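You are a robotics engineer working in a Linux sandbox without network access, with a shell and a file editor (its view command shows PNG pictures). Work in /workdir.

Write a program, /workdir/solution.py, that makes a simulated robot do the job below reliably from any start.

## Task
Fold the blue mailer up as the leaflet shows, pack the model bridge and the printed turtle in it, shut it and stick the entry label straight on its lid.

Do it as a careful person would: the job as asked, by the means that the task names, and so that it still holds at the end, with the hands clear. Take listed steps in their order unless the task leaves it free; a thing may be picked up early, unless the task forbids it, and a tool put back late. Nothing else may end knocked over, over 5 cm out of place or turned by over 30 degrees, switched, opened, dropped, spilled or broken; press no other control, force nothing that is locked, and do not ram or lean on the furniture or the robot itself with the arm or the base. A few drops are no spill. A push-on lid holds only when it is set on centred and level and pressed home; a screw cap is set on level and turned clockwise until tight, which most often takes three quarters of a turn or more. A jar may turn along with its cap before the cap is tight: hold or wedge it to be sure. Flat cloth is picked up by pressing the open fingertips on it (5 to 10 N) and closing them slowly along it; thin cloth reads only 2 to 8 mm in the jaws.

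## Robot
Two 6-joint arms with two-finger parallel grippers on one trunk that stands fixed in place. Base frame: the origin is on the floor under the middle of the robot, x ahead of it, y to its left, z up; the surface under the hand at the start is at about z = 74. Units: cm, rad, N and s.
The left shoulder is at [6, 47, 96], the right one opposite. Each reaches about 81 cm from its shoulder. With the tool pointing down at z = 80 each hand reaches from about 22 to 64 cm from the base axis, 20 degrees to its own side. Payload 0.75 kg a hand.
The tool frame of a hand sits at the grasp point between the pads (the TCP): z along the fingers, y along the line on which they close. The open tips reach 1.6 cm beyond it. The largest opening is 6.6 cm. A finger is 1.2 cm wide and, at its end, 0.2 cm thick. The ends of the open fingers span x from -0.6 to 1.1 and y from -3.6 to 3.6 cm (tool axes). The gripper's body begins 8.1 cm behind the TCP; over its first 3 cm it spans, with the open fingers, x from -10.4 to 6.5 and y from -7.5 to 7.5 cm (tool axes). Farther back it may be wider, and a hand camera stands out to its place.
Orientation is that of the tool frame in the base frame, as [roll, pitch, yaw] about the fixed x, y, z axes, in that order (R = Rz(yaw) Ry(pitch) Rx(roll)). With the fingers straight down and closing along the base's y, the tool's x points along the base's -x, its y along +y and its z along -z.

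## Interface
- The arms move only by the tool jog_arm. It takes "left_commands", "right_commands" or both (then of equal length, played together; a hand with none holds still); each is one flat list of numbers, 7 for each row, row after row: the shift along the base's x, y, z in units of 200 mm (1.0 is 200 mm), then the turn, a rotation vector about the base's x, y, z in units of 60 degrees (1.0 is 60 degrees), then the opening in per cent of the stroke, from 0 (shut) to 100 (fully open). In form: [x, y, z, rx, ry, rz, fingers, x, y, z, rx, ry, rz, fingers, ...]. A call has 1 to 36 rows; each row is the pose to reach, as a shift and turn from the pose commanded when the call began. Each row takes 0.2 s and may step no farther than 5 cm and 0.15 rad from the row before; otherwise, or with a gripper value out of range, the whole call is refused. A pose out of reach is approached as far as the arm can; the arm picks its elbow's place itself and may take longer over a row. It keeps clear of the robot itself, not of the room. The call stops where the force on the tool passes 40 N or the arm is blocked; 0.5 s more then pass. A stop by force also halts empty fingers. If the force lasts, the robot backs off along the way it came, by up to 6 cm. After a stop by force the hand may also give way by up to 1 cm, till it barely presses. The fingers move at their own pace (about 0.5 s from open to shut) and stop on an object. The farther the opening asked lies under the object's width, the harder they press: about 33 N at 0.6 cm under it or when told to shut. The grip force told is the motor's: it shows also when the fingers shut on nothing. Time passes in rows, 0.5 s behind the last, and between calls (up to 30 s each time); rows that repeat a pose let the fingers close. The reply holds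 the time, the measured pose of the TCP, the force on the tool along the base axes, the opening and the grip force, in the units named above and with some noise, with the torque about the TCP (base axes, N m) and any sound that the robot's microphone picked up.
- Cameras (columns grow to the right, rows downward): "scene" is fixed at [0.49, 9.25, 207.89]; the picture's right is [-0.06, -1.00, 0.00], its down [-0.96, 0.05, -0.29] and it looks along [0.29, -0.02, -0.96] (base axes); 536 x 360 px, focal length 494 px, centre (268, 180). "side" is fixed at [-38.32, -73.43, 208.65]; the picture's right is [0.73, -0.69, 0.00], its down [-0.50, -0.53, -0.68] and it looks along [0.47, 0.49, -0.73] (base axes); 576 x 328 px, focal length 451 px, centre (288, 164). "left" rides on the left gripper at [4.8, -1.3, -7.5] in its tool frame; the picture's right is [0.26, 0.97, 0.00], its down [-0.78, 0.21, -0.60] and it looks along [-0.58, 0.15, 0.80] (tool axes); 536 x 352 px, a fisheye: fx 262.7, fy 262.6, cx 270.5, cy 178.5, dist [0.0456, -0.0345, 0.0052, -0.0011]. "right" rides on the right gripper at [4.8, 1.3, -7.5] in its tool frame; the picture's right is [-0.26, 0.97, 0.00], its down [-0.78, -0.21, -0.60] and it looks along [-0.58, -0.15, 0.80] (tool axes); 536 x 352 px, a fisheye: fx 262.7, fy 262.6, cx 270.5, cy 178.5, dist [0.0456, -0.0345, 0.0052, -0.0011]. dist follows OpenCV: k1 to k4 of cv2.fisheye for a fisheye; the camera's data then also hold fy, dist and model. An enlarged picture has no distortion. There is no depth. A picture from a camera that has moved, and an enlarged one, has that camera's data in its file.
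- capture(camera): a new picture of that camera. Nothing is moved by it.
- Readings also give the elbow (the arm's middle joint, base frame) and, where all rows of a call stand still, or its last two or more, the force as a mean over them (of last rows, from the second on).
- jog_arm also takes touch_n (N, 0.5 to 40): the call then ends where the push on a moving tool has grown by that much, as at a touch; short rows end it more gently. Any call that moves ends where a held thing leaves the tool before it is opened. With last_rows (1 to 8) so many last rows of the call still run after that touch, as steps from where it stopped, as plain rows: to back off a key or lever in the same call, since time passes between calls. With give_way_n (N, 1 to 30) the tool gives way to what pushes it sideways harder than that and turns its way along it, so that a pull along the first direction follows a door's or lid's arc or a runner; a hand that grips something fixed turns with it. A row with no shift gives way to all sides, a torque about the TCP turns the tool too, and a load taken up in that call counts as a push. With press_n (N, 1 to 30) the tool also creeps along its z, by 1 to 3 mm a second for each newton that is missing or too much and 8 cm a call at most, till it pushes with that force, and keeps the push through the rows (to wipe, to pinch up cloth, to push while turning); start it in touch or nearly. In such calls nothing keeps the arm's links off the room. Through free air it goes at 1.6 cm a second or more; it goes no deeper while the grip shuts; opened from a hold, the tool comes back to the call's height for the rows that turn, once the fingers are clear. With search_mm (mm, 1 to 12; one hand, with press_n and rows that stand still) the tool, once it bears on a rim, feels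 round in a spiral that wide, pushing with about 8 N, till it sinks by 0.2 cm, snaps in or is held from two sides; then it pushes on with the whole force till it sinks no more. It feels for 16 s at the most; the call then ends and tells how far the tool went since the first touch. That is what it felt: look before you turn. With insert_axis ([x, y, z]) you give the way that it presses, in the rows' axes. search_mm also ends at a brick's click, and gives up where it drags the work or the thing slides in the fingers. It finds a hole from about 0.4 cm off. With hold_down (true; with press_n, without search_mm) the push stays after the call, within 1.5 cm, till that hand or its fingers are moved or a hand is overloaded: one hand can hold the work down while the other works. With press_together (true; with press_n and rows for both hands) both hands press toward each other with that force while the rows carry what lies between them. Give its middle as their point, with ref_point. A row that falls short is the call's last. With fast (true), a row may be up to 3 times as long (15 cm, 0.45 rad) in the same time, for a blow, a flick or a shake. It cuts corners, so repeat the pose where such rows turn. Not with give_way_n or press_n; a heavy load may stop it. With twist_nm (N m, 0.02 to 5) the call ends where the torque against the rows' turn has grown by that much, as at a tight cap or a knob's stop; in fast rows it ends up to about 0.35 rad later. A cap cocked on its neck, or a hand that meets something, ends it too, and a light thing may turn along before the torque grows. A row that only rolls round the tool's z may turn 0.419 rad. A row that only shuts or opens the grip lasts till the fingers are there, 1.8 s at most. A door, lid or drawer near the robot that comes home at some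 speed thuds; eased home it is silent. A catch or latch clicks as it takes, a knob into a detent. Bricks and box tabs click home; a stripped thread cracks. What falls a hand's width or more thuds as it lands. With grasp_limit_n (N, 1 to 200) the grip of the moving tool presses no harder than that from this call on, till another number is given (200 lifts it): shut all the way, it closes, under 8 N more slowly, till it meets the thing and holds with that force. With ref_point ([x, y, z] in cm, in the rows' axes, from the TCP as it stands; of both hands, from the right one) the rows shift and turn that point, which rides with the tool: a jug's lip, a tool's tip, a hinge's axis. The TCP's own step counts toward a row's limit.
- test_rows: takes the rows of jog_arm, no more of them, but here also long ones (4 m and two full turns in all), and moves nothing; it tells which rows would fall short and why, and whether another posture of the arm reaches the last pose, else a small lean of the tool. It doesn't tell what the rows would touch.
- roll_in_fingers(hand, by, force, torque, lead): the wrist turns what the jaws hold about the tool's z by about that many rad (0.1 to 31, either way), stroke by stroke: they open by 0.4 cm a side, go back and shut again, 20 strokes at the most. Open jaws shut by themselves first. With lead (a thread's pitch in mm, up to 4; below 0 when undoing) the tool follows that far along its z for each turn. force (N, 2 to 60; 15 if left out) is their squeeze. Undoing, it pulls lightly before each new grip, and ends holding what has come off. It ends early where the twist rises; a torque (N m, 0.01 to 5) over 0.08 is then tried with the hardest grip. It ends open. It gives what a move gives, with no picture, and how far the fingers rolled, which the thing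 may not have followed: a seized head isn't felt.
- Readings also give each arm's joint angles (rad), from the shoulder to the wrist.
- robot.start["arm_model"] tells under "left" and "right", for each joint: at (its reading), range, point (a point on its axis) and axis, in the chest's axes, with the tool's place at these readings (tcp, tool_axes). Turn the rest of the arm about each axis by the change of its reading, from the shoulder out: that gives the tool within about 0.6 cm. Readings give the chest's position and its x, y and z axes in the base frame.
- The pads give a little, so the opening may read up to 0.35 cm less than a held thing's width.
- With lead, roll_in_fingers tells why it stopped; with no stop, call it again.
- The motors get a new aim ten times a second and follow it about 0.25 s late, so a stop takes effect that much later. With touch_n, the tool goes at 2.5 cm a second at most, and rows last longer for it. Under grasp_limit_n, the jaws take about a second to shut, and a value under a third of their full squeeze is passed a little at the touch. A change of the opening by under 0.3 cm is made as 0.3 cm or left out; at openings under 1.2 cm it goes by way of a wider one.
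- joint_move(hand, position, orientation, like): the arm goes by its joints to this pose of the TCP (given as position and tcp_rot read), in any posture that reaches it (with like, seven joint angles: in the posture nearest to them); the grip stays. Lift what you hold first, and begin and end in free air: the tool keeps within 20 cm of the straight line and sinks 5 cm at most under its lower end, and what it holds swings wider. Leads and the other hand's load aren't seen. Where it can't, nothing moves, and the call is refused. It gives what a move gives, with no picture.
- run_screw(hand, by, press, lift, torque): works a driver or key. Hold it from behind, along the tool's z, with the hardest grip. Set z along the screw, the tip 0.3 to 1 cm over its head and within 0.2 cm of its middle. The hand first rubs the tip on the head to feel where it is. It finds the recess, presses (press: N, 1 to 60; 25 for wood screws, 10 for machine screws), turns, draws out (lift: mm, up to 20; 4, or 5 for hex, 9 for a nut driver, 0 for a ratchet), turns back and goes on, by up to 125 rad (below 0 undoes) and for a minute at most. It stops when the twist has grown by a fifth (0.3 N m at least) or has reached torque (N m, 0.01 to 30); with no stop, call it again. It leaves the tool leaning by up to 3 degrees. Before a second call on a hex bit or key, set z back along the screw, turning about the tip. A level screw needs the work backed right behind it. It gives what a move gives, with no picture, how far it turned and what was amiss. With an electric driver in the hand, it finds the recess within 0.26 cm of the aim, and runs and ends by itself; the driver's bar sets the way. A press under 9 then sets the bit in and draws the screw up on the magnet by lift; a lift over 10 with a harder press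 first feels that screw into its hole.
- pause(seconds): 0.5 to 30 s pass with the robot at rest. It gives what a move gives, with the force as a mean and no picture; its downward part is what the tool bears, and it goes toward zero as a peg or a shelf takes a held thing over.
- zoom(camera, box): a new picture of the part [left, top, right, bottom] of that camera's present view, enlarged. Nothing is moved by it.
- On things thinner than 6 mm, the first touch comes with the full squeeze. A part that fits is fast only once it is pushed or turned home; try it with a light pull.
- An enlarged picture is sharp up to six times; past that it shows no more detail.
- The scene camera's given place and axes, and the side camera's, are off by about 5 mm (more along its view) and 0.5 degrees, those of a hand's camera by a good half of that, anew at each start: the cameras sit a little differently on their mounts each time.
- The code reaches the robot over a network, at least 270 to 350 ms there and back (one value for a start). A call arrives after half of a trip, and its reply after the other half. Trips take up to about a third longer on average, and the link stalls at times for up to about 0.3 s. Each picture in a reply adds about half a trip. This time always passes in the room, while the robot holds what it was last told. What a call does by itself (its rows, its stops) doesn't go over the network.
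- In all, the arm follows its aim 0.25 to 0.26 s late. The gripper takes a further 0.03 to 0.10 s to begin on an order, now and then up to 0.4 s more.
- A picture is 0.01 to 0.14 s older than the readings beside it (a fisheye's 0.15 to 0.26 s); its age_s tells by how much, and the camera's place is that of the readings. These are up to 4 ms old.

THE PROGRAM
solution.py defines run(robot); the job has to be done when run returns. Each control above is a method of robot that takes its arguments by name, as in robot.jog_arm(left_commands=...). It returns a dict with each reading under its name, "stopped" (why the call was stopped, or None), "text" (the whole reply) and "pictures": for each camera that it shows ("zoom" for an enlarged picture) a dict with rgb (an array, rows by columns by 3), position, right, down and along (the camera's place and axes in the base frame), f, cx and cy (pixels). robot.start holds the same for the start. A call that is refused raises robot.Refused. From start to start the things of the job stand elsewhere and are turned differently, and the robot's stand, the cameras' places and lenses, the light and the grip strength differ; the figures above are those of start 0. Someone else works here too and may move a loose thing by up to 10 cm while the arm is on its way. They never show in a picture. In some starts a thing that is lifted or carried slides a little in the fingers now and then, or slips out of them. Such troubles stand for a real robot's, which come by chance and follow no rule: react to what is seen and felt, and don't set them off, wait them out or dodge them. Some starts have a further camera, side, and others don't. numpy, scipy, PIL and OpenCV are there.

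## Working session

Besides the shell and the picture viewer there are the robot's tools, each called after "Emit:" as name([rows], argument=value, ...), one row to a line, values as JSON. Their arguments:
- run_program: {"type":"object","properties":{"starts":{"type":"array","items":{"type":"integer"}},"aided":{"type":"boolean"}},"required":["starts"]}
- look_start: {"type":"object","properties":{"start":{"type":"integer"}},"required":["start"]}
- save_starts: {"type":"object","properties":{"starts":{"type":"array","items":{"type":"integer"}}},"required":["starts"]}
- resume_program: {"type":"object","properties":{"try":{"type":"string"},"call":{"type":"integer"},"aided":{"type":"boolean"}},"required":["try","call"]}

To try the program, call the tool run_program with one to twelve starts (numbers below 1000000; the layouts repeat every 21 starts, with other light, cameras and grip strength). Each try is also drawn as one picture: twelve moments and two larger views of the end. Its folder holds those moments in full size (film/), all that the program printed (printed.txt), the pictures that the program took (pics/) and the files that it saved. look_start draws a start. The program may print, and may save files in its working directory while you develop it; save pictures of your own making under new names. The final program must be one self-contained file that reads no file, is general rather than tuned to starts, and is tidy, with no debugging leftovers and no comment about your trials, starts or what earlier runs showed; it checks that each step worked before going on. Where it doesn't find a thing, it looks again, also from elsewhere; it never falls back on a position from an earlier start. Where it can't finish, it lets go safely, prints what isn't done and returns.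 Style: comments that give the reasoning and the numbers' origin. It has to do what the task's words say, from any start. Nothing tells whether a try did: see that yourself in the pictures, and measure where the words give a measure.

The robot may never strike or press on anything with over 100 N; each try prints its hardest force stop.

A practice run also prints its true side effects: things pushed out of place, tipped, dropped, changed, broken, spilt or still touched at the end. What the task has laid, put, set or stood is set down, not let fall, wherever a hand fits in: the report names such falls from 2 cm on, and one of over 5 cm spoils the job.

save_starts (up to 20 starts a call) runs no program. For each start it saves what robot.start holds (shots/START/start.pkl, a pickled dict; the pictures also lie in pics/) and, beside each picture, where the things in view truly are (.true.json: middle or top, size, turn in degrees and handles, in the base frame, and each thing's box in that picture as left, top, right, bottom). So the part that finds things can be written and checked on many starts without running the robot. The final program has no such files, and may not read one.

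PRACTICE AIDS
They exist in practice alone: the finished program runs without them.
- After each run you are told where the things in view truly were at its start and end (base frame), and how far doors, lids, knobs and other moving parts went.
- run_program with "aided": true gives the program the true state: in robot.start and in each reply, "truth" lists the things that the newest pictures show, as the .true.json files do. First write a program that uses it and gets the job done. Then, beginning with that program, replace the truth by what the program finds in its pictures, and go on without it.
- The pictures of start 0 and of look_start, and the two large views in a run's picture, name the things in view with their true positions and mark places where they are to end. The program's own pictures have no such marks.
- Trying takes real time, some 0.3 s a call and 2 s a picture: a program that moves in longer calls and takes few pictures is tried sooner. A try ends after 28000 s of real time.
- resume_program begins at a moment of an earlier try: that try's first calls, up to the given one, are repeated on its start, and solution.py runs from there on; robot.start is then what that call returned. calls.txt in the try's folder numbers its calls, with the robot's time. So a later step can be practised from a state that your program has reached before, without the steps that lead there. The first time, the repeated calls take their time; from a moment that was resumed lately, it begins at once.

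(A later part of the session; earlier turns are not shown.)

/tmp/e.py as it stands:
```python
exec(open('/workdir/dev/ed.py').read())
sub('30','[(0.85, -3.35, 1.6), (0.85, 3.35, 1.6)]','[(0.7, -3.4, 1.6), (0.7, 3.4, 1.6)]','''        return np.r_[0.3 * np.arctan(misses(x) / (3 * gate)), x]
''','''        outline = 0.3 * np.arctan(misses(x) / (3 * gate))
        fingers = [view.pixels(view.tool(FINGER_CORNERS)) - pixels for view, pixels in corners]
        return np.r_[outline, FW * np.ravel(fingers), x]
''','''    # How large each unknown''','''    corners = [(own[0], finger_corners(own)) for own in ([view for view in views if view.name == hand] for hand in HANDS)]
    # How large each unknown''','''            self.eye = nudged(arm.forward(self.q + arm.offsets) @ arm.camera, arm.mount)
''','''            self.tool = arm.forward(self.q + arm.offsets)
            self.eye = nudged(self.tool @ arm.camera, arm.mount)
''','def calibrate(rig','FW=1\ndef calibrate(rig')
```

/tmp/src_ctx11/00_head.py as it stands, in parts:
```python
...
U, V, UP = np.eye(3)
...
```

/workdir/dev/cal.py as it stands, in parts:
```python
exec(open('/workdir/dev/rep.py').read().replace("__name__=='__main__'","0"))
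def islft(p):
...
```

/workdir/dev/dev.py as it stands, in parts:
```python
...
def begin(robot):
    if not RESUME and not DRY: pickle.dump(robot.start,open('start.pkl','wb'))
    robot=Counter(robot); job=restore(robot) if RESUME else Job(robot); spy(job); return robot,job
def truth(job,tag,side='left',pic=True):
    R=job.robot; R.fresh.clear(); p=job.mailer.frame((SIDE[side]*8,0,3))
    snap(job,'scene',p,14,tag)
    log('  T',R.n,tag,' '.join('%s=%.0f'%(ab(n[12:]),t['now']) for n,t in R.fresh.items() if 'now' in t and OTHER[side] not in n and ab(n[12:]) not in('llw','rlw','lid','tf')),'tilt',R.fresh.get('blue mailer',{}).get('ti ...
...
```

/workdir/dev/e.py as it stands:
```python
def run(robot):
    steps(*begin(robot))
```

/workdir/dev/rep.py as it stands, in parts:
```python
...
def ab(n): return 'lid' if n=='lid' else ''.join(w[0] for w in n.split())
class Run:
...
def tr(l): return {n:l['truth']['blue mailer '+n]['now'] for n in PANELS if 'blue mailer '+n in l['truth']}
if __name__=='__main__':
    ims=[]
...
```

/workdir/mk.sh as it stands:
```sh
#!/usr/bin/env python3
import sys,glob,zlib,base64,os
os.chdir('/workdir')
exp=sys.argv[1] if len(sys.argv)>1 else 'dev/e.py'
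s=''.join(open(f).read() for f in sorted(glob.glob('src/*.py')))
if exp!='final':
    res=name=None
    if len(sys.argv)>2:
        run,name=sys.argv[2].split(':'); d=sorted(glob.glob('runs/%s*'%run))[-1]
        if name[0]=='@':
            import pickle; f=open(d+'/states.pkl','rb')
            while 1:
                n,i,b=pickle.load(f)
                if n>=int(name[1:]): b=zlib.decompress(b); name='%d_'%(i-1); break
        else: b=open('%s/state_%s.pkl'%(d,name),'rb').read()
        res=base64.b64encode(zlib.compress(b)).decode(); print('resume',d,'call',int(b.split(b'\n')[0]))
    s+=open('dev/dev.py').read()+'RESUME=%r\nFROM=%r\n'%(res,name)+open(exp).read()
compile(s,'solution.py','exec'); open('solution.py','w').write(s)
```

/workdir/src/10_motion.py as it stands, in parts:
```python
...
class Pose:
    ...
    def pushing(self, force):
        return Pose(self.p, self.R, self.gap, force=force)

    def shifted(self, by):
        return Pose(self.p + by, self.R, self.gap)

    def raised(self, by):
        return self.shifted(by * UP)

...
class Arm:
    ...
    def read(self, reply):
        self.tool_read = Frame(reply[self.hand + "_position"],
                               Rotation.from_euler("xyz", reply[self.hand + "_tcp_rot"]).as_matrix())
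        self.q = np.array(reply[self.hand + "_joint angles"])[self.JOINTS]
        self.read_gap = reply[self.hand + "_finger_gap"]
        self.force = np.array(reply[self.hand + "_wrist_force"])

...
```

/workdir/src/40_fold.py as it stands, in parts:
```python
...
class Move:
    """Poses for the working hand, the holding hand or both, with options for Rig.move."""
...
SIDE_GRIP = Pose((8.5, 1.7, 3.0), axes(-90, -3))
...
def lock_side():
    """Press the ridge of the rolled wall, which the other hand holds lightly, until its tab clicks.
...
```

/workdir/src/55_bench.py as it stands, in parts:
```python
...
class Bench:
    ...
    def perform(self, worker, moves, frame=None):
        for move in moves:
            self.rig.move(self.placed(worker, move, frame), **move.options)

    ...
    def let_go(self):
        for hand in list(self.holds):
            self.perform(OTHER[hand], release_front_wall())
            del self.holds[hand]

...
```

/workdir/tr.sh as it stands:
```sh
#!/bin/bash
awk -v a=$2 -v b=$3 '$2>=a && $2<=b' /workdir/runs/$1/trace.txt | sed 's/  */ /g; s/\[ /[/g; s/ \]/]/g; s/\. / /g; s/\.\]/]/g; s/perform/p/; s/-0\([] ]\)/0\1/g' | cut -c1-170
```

View /tmp/a.png

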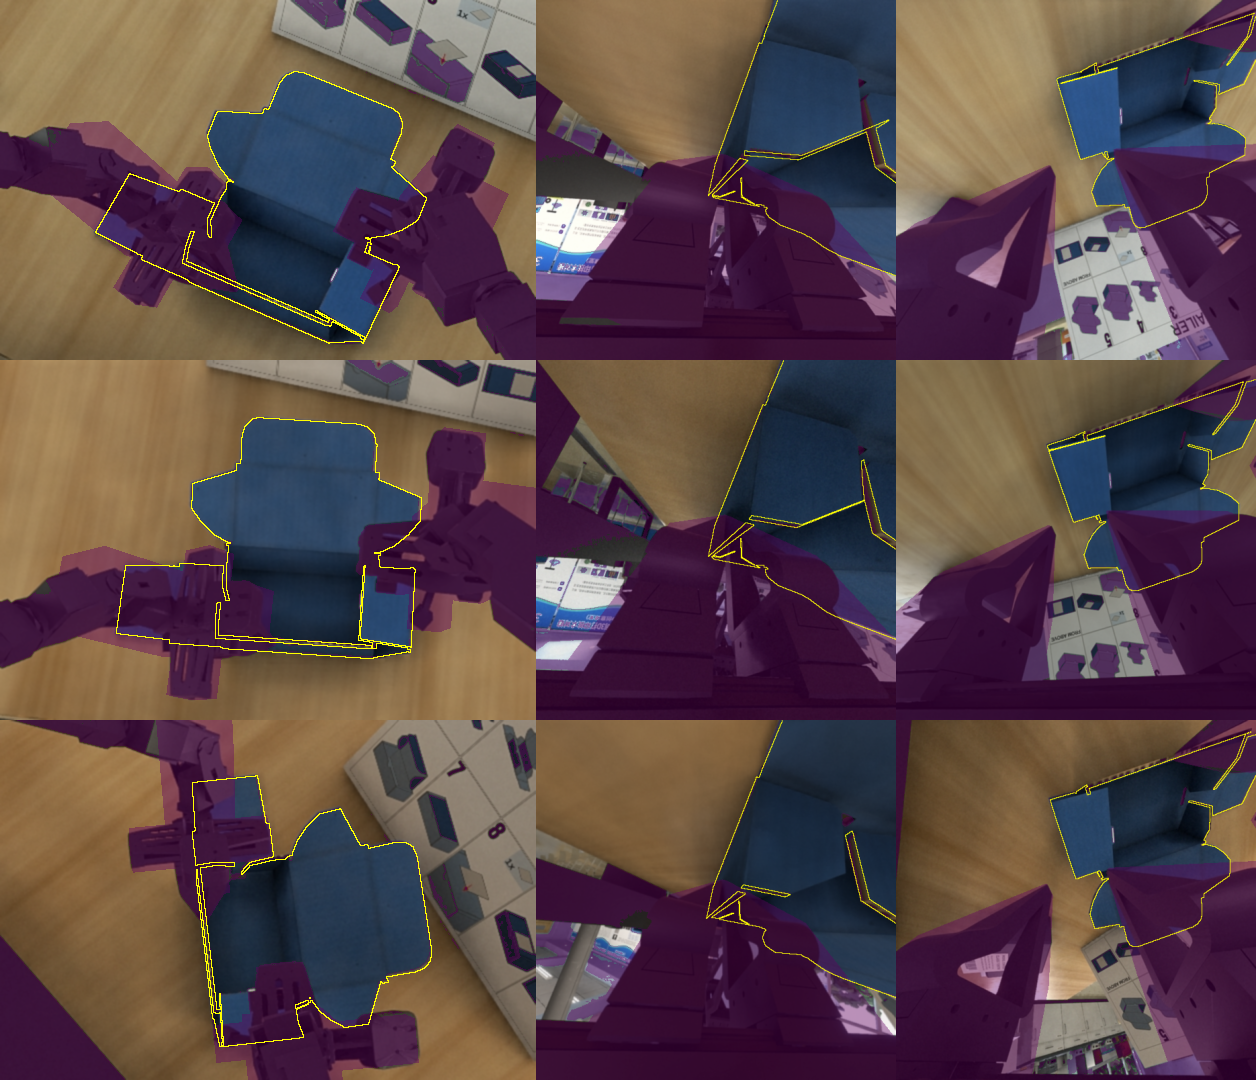

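```bash
cd /workdir; cat > dev/ang.py <<'E'
exec(open('/workdir/dev/rep.py').read().replace("__name__=='__main__'","0"))
k=sys.argv[1]
for name in sys.argv[2:]:
    r=Run(name); o=[]
    for l in r.looks:
        t={ab(n):a for n,a in tr(l).items()}
        if l['doubts']: o.append('%s:%s'%(ab(list(l['doubts'])[-1 if len(l['doubts'])==4 else 0]),'%.0f'%t[k] if k in t else '~%.0f'%{ab(n):a for n,a in l['fit'][1].items()}[k]))
    print(name,*o[1:13])
E
python3 dev/ang.py bw 083_start{0,4,6,11} 088_start{0,1,2,3,7,8,9}; ./tr.sh 088_start8 250 267 | grep -v == | sed 's/f l \[-2.[0-9] -[45][^|]*|/H/; s/ f / /'| cut -c1-150; n=$(grep -m1 'row=9' runs/083_start4/log.txt | awk '{print $2}'); ./tr.sh 083_start4 $((n-17)) $n | grep -v == | sed 's/f l \[-2.[0-9] -[45][^|]*|/H/; s/ f / /'| cut -c1-150
```

```text
083_start0 bw:92 fw:87 lbe:80 lfe:80 rbe:78 rfe:78 riw:78 row:78 bw:80 liw:89 low:89 bw:89
083_start4 bw:91 fw:91 lbe:80 lfe:80 rbe:80 rfe:80 riw:80 row:80 bw:88 liw:88 low:88 bw:89
083_start6 bw:91 fw:86 lbe:81 lfe:81 rbe:78 rfe:78 riw:78 row:78 bw:78 bw:88 liw:89 low:89
083_start11 bw:92 fw:86 lbe:80 lfe:80 rbe:80 rfe:80 riw:80 riw:80 row:80 bw:88 liw:89 low:89
088_start0 bw:92 fw:87 lbe:80 lfe:80 rbe:78 rfe:78 riw:78 row:78 bw:79 liw:89 low:89 bw:89
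088_start1 bw:92 fw:85 lbe:92 lbe:80 lfe:80 rbe:79 rfe:79 riw:80 row:80 bw:80 liw:89 low:89
088_start2 bw:92 fw:89 lbe:92 lbe:80 lfe:80 rbe:79 rfe:79 riw:79 row:79 bw:79 bw:90
088_start3 bw:0 bw:0 bw:91 bw:91 fw:86 fw:86 lbe:80 lfe:81 rbe:79 rfe:79 riw:79 row:79
088_start7 bw:91 fw:85 lbe:80 lfe:80 rbe:77 rfe:77 riw:77 row:77 bw:78 bw:84 bw:84
088_start8 bw:91 fw:89 lbe:80 lfe:80 rbe:78 rfe:78 riw:78 row:78 bw:79 bw:90 bw:89
088_start9 bw:91 fw:86 lbe:80 lbe:80 lfe:80 lfe:80 rbe:79 rbe:79 rfe:79 riw:79 row:79 bw:80
 m 251 H r [19.4 0 11.5] e[0.1 0 -0.1] F[-4 7 -1] g5.0
 l 254 (39.9 3.1 -91) a0.98 e(-0.0 0.1 0)
 m 255 H r [9.6 0 9] e[-0.1 -0.3 -0.1] F[7 -6 0] g5.0
 m 256 H r [7.8 0.7 1.1] e[0 0 0] F[-2 1 4] g2.4
 m 257 H r [8.5 0.7 0.8] e[-0.1 0.1 0.2] F[-9 7 -3] g0.8
 m 258 H r [8.5 1.7 3] e[-0.1 -0.3 -0.2] F[9 -9 0] g0.9
 m 259 l [-2.6 -4.6 8.4] e[0.1 0.2 0.1] F[1 0 -4] g4.0
 m 261 l [9.4 -1.9 7.3] e[0.1 0 0.1] F[-5 -3 2] g0.0
 m 262 l [9.4 -1.9 6.3] e[0 0.1 0] F[0 0 25] g0.0
 m 263 l [1.4 -4.9 10.3] e[0 0.1 0.1] F[5 2 -4] g0.0
 m 264 r [8.5 -0.3 9] e[0 0.1 0] F[-10 8 -3] g4.0
 L 267 (39.6 3.5 -92) a0.99 e(-0.0 0.0 -1) bw=78/79 row=54/52 rwt=28/45* riw=82/66*
 m 260 H r [19.2 0 11.9] e[-0.1 -0.1 0.1] F[-5 4 -2] g5.0
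 l 263 (37.3 8.1 -95) a0.99 e(0.1 0.1 1)
 m 264 H r [9.6 0 9] e[0 -0.2 -0.1] F[8 -4 0] g5.0
 m 265 H r [7.8 0.7 1.1] e[0 0.2 0.3] F[-3 1 5] g2.3
 m 266 H r [8.5 0.7 0.8] e[0 0.3 0.4] F[-10 4 -1] g0.8
 m 267 H r [8.5 1.7 3] e[-0.1 -0.4 0] F[12 -7 1] g0.9
 m 268 l [-2.1 -4.7 8.4] e[-0.2 0.1 -0.1] F[2 -1 -4] g4.0
 m 270 l [9.4 -1.9 7.3] e[-0.1 0.1 -0.1] F[-5 -3 3] g0.0
 m 271 l [9.4 -1.9 6.3] e[0 -0.1 -0.1] F[3 2 24] g0.0
 !! 272 heard: click
 m 272 l [1.4 -4.9 10.3] e[0 0.1 0] F[4 3 -6] g0.0
 m 273 r [8.5 -0.3 9] e[-0.1 -0.1 0.1] F[-11 6 -3] g4.0
 L 276 (37.7 8.1 -95) a1.00 e(0.0 0.0 -0) bw=88/88 row=91/90 rwt=115/79* riw=79/100*
```

```bash
cd /workdir; for s in 0 1 9 3; do grep -E 'click' runs/088_start$s/log.txt | awk '{print $2}' | while read n; do ./tr.sh 088_start$s $n $n | grep ' m '; done; done
```

```text
 m 265 f l [-2.7 -4.6 3.4] e[0.2 -0.1 0.3] F[-1 -2 21] g0.2 | r [7.1 -1 6.6] e[0.2 -0.2 -0.1] F[-2 1 28] g0.0
 m 316 f r [-9.4 -1.9 6.3] e[0.2 0.2 -0.2] F[-1 1 26] g0.0
 m 355 f l [-2.7 -4.6 3.4] e[0.2 -0.1 0.3] F[2 -1 19] g0.2 | r [7.1 -1 6.6] e[0.1 -0.1 -0.2] F[-5 3 26] g0.0
 m 406 f r [-9.4 -1.9 6.3] e[0.1 0.1 -0.1] F[2 -1 27] g0.0
 m 276 f l [-2.7 -4.7 3.4] e[0.1 0 0.2] F[0 -2 20] g0.2 | r [7.1 -1 6.6] e[0.1 -0.2 -0.2] F[-6 2 26] g0.0
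 m 326 f r [-2.8 -5.6 7.6] e[0 0 0] F[5 -2 4] g0.0
 m 348 f l [-2.7 -4.6 3.4] e[0.1 -0.1 0.1] F[1 -1 21] g0.2 | r [7.1 -1 6.6] e[0.2 0 -0.2] F[-6 1 27] g0.0
 m 405 f r [-9.4 -1.9 6.3] e[0.3 0.2 -0.4] F[-1 0 25] g0.0
```

```bash
cd /workdir; ./tr.sh 088_start9 317 331 | grep -v == | sed 's/| r \[2.[0-9] -[45][^|]*$/H/; s/ f / /'| cut -c1-150; grep ' L 331' runs/088_start9/log.txt;  python3 dev/rep.py 088_start7:319 088_start9:331
```

```text
 l 317 (40.0 1.0 -93) a0.93 e(0.0 0.3 -1)
 m 318 l [-9.6 0 9] e[0.2 -0.2 -0.1] F[-5 -4 0] g5.0 H
 m 319 l [-7.8 0.7 1.1] e[0.3 0.1 0.3] F[2 1 5] g2.4 H
 m 320 l [-8.5 0.7 0.8] e[0.2 0.1 0.4] F[4 3 -4] g0.8 H
 m 321 l [-8.5 1.7 3] e[0.5 -0.4 0.1] F[-6 -8 2] g1.3 H
 m 322 r [2.8 -4.7 8.4] e[0 0 0] F[0 0 -4] g4.0
 m 324 r [-9.4 -1.9 7.3] e[0 0 0] F[7 -2 3] g0.0
 m 325 r [-9.4 -1.9 6.3] e[0 0.2 -0.1] F[0 0 27] g0.0
 !! 326 heard: click stopped in row 13 (right hand): FORCE at 40 N 
 m 326 r [-2.8 -5.6 7.6] e[0 0 0] F[5 -2 4] g0.0
 m 327 l [-8.5 -0.3 9] e[-0.4 0.1 -0.5] F[7 7 -3] g4.0
 L 330 (40.3 -0.4 -71) a0.94 e(0.2 0.5 -1) bw=91/89 low=90/90 lwt=83/85 liw=74/94*
[('scene', 317), ('left', 318), ('right', 319)] fw=51/90 bw=88/84 lid=-39/-61 lfe=99/ lbe=51/92 rfe=97/89 rbe=74/90 row=118/90 rwt=72/86 riw=92/94 rlw=43/-33
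[('scene', 328), ('left', 329), ('right', 330)] fw=87/90 bw=91/89 lid=-59/-58 lfe=95/89 lbe=95/89 low=90/90 lwt=83/85 liw=74/94 rfe=83/ rbe=88/ row=90/ rwt=90/93 riw=90/
```

View /tmp/a.png

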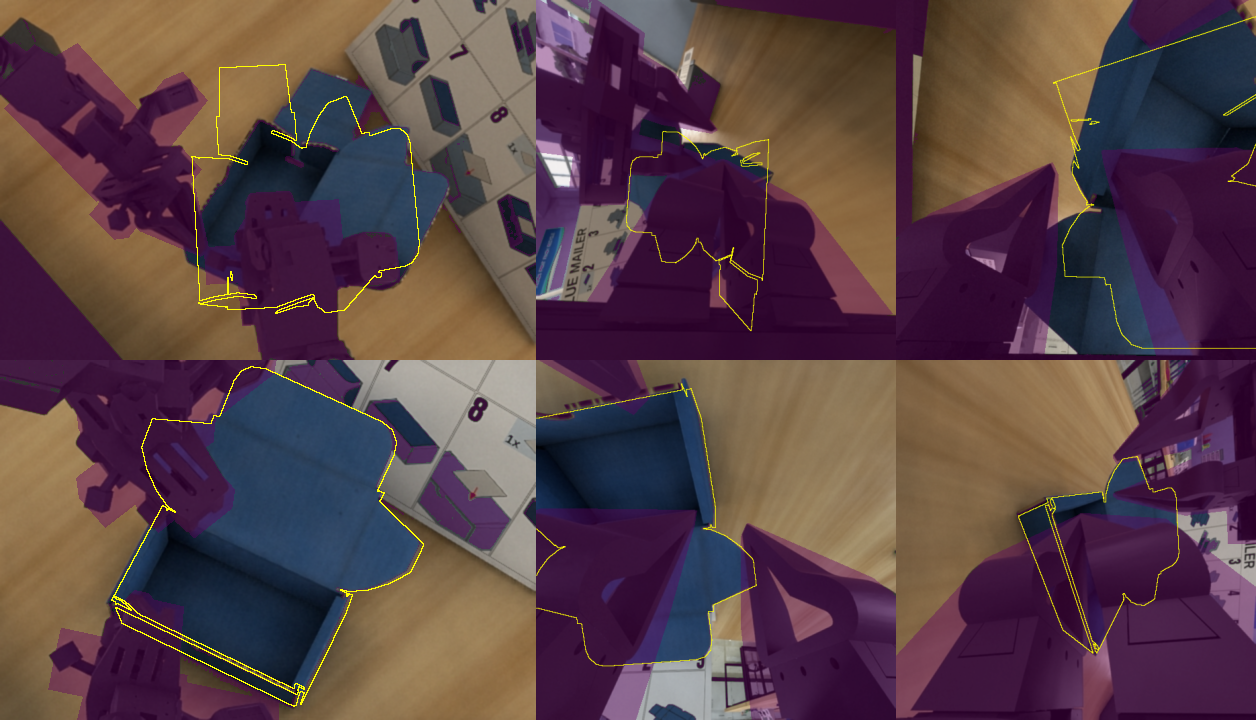

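```bash
cd /workdir; cat > dev/x.py <<'E'
def run(robot):
    robot,job=begin(robot); rig=job.rig; h='right'
    L=lock_side(); ridge=L[1].hold[1].raised(0)
    T=lambda t: truth(job,t,h)
    job.let_go(); T('grip')
    job.perform(h,L[:2]); T('press')
    job.perform(h,[Move(SIDE_GRIP.raised(-1.5).pushing(-10*UP),step=.3,rest=2)]); T('down')
    job.perform(h,[Move(hold=ridge.raised(1),rest=2),Move(hold=ridge.shifted((8,-3,4)),step=2)]); T('off')
    job.perform(h,L[3:]); T('free')
E
./mk.sh dev/x.py 088_start8:@258
```

```text
resume runs/088_start8 call 258
```

Emit:
resume_program(try="088_start8", call=258, aided=true)

```text
start 8: the program ran to its end; ended at 614 s after 13 calls; force stops 0; side effects: cp box front is still touched; cp box right side is still touched; cp box right inner is still touched; picture: runs/089_start8/film.png
truly, at the start (base frame, cm): blue mailer middle [40.7, -3.6, 74.1], turned -110.0 degrees; model bridge middle [57.1, 11.9, 74.9], turned 65.0 degrees; blue mailer inside top [41.1, -3.8, 74.3], turned -110.0 degrees; printed turtle middle [36.7, 25.0, 74.8], turned 46.0 degrees; entry label middle [48.6, -34.1, 81.5], turned -99.0 degrees; blue mailer left front ear middle [37.3, 8.7, 74.1], turned to -0.0 degrees (shut 90.0, open 0.0); blue mailer left outer wall middle [44.6, 7.4, 74.1], turned to -0.0 degrees (shut 90.0, open 0.0); blue mailer left wall top middle [45.7, 10.4, 74.1], turned to -0.0 degrees (shut 90.0, open 0.0); blue mailer left inner wall middle [46.8, 13.3, 74.1], turned to -0.0 degrees (shut 90.0, open 0.0); blue mailer front wall middle [33.6, -1.1, 74.1], turned to 0.0 degrees (shut 90.0, open 0.0); blue mailer right outer wall middle [36.7, -14.6, 74.1], turned to -0.0 degrees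 (shut 90.0, open 0.0); blue mailer right front ear middle [30.2, -11.0, 74.1], turned to -0.0 degrees (shut 90.0, open 0.0); blue mailer right wall top middle [35.6, -17.6, 74.1], turned to -0.0 degrees (shut 90.0, open 0.0); blue mailer right inner wall middle [34.6, -20.5, 74.1], turned to -0.0 degrees (shut 90.0, open 0.0); blue mailer right back ear middle [44.0, -16.0, 74.1], turned to 0.0 degrees (shut 90.0, open 0.0); blue mailer left back ear middle [51.1, 3.8, 74.1], turned to 0.0 degrees (shut 90.0, open 0.0)
truly, at the end (base frame, cm): blue mailer middle [38.2, 1.7, 79.9], turned -92.0 degrees; model bridge middle [45.3, 45.9, 74.9], turned 36.0 degrees; blue mailer inside top [38.6, 1.7, 79.7], turned -92.0 degrees; printed turtle middle [51.2, 52.5, 74.8], turned -180.0 degrees; entry label middle [48.6, -34.1, 81.5], turned -99.0 degrees; blue mailer right inner wall middle [40.8, -4.6, 83.9], turned to 87.0 degrees (shut 90.0, open 0.0); blue mailer right outer wall middle [39.9, -6.8, 83.4], turned to 86.8 degrees (shut 90.0, open 0.0); blue mailer front wall middle [36.6, 2.7, 85.4], turned to 82.7 degrees (shut 90.0, open 0.0); blue mailer right wall top middle [42.1, -6.4, 85.5], turned to 56.1 degrees (shut 90.0, open 0.0); blue mailer right front ear middle [37.9, -6.0, 85.5], turned to 88.7 degrees (shut 90.0, open 0.0); blue mailer right back ear middle [42.3, -6.8, 81.3], turned to 88.5 degrees (shut 90.0, open 0.0); blue mailer left front ear middle [38.4, 11.0, 82.6], turned to 86.1 degrees (shut 90.0, open 0.0); blue mailer back wall middle [43.9, 1.3, 78.3], turned to 78.9 degrees (shut 90.0, open 0.0); blue mailer right lid wing middle [50.1, -8.5, 80.0], turned to 1.2 degrees (shut 90.0, open 0.0); blue mailer left back ear middle [42.9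, 9.9, 78.4], turned to 91.1 degrees (shut 90.0, open 0.0); blue mailer left outer wall middle [38.7, 13.3, 78.0], turned to 2.5 degrees (shut 90.0, open 0.0)
truly, parts that move: blue mailer left front ear turns from 90 (shut) to 0 (open) degrees: -0 at the start, -27.8 to 156.7 on the way, 86.1 at the end; blue mailer left outer wall turns from 90 (shut) to 0 (open) degrees: -0 at the start, -0 to 4 on the way, 2.5 at the end; blue mailer left wall top turns from 90 (shut) to 0 (open) degrees: -0 at the start, -0.1 to -0 on the way, -0 at the end; blue mailer left inner wall turns from 90 (shut) to 0 (open) degrees: -0 at the start, -0 to 0.1 on the way, 0 at the end; blue mailer front wall turns from 90 (shut) to 0 (open) degrees: 0 at the start, 0 to 148.3 on the way, 82.7 at the end; blue mailer right outer wall turns from 90 (shut) to 0 (open) degrees: -0 at the start, -0 to 90.5 on the way, 86.8 at the end; blue mailer right front ear turns from 90 (shut) to 0 (open) degrees: -0 at the start, -27.8 to 157.8 on the way, 88.7 at the end; blue mailer right wall top turns from 90 (shut) to 0 (open) degrees: -0 at the start, -0.2 to 81.1 on the way, 56.1 at the end
```

```bash
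cd /workdir; cat > lt.sh <<'E'
#!/bin/bash
d=$(ls -d /workdir/runs/*|tail -1); sed 's/  */ /g; s/\[ /[/g; s/ \]/]/g; s/\. / /g; s/\.\]/]/g; s/-0\([] ]\)/0\1/g; s/ f / /' $d/trace.txt | cut -c1-150
E
chmod +x lt.sh; ./lt.sh
```

```text
 m 259 l [-2.6 -4.6 8.4] e[0.1 0.1 0.2] F[1 -1 -5] g4.1
 T 260 grip riw=111 rbe=90 row=90 rwt=69 rfe=90 fw=92 bw=79 tilt 0
 m 262 l [9.4 -1.9 7.3] e[0 0 -0.1] F[-7 -4 2] g0.0
 m 263 l [9.4 -1.9 6.3] e[0 0 0] F[1 2 26] g0.0
 T 264 press riw=110 rbe=89 row=90 rwt=70 rfe=89 fw=92 bw=79 tilt 0
 m 265 l [9.4 -1.9 6.3] e[0.1 -0.1 -0.1] F[0 1 25] g0.0 | r [8.5 1.7 1.5] e[0 -0.1 -0.2] F[-6 2 8] g0.9
 T 266 down row=90 riw=109 rbe=89 rwt=71 rfe=89 bw=79 fw=92 tilt 0
 m 267 l [9.4 -1.9 7.3] e[0 -0.1 -0.1] F[7 3 -7] g0.0 | r [8.5 1.7 1.5] e[0 -0.1 -0.3] F[-3 3 8] g0.9
 m 268 l [1.4 -4.9 10.3] e[0.1 0 0.1] F[6 2 -5] g0.0 | r [8.5 1.7 1.5] e[0 -0.1 -0.3] F[-2 3 8] g0.9
 T 269 off row=90 riw=110 rbe=89 rwt=71 rfe=89 fw=92 bw=79 tilt 0
 m 270 r [8.5 -0.3 9] e[0.1 0.3 -0.1] F[-11 9 -2] g3.9
 T 271 free riw=87 row=87 fw=83 rwt=56 rfe=89 rbe=88 bw=79 tilt 46
```

```bash
cd /workdir; grep -n 'lbe=' runs/088_start8/log.txt | head -2;  ./tr.sh 088_start8 150 185 | grep -v == | sed 's/| r \[2.[0-9] -[45][^|]*$/H/; s/ f / /'| cut -c1-100 | tail -22
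```

```text
9:  L 137 (37.9 -0.0 -79) a0.97 e(0.0 0.1 -0) fw=14/15 bw=91/91 lid=-52/-53 lbe=-48/-45 llw=19/18 rbe=-45/-44
14:  L 180 (43.0 -0.0 -87) a0.98 e(0.0 0.2 -0) lbe=94/91
 m 150 l [6.7 -9.9 4.8] e[0 -0.1 -0.1] F[-7 -2 2] g2.7 | r [10 2.2 3.5] e[0 0 -0.1] F[3 -7 2] g0.0
 l 153 (42.5 0.0 -87) a0.99 e(0.1 0.1 -0)
 m 154 l [6.7 -9.9 0.8] e[0.1 0.1 0.2] F[-6 -2 4] g2.7 | r [10 2.2 0.5] e[0 0 0] F[2 -4 26] g0.0
 m 156 l [6.7 0 3.5] e[-0.4 0.9 0.1] F[-5 -7 10] g2.5 | r [10 2.2 0.5] e[0.1 0.1 -0.1] F[2 -3 28] g0
 m 157 l [6.7 -5.1 8.7] e[0 0 -0.1] F[0 0 -4] g2.5 | r [10 2.2 0.5] e[0.1 0.1 -0.1] F[2 -3 28] g0.0
 m 158 r [12.4 2.2 3.7] e[0 0 0.1] F[-3 8 -4] g0.0
 L 161 (42.7 -0.1 -87) a0.98 e(0.1 -0.0 0) fw=87/88 lfe=-11/-12 rfe=-11/-12
 m 163 l [-32.5 -8.2 16] e[0 0 0.1] F[3 4 -2] g4.0
 m 164 r [2.5 -5.2 8.4] e[0 0 0] F[3 -4 2] g4.0
 l 166 (42.9 -0.0 -87) a0.98 e(0.0 0.2 0)
 m 167 r [2.5 -4.7 3.4] e[0.1 0 0] F[4 -7 3] g0.2
 m 168 r [2.5 -4.7 3.4] e[0 0 -0.1] F[0 -3 18] g0.2
 l 170 (42.9 0.1 -87) a0.98 e(0.0 0.2 -0)
 m 171 l [-15.1 10 1.5] e[-0.1 0.1 0] F[-3 -6 4] g0.0 H
 l 174 (43.0 0.0 -87) a0.97 e(0.1 0.3 -0)
 m 176 l [-6 2.7 1.3] e[-0.1 0.4 0.2] F[-7 -4 3] g0.0 H
 m 177 l [-14.1 3.1 4.3] e[0.2 0.1 0.1] F[4 5 -5] g0.0 H
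 L 180 (43.0 -0.0 -87) a0.98 e(0.0 0.2 -0) lbe=94/91
 m 182 l [-14.9 -6.5 2.3] e[0.2 0.1 0.2] F[3 5 -3] g0.0 H
 l 185 (43.0 -0.0 -87) a0.98 e(0.0 0.3 -0)
```

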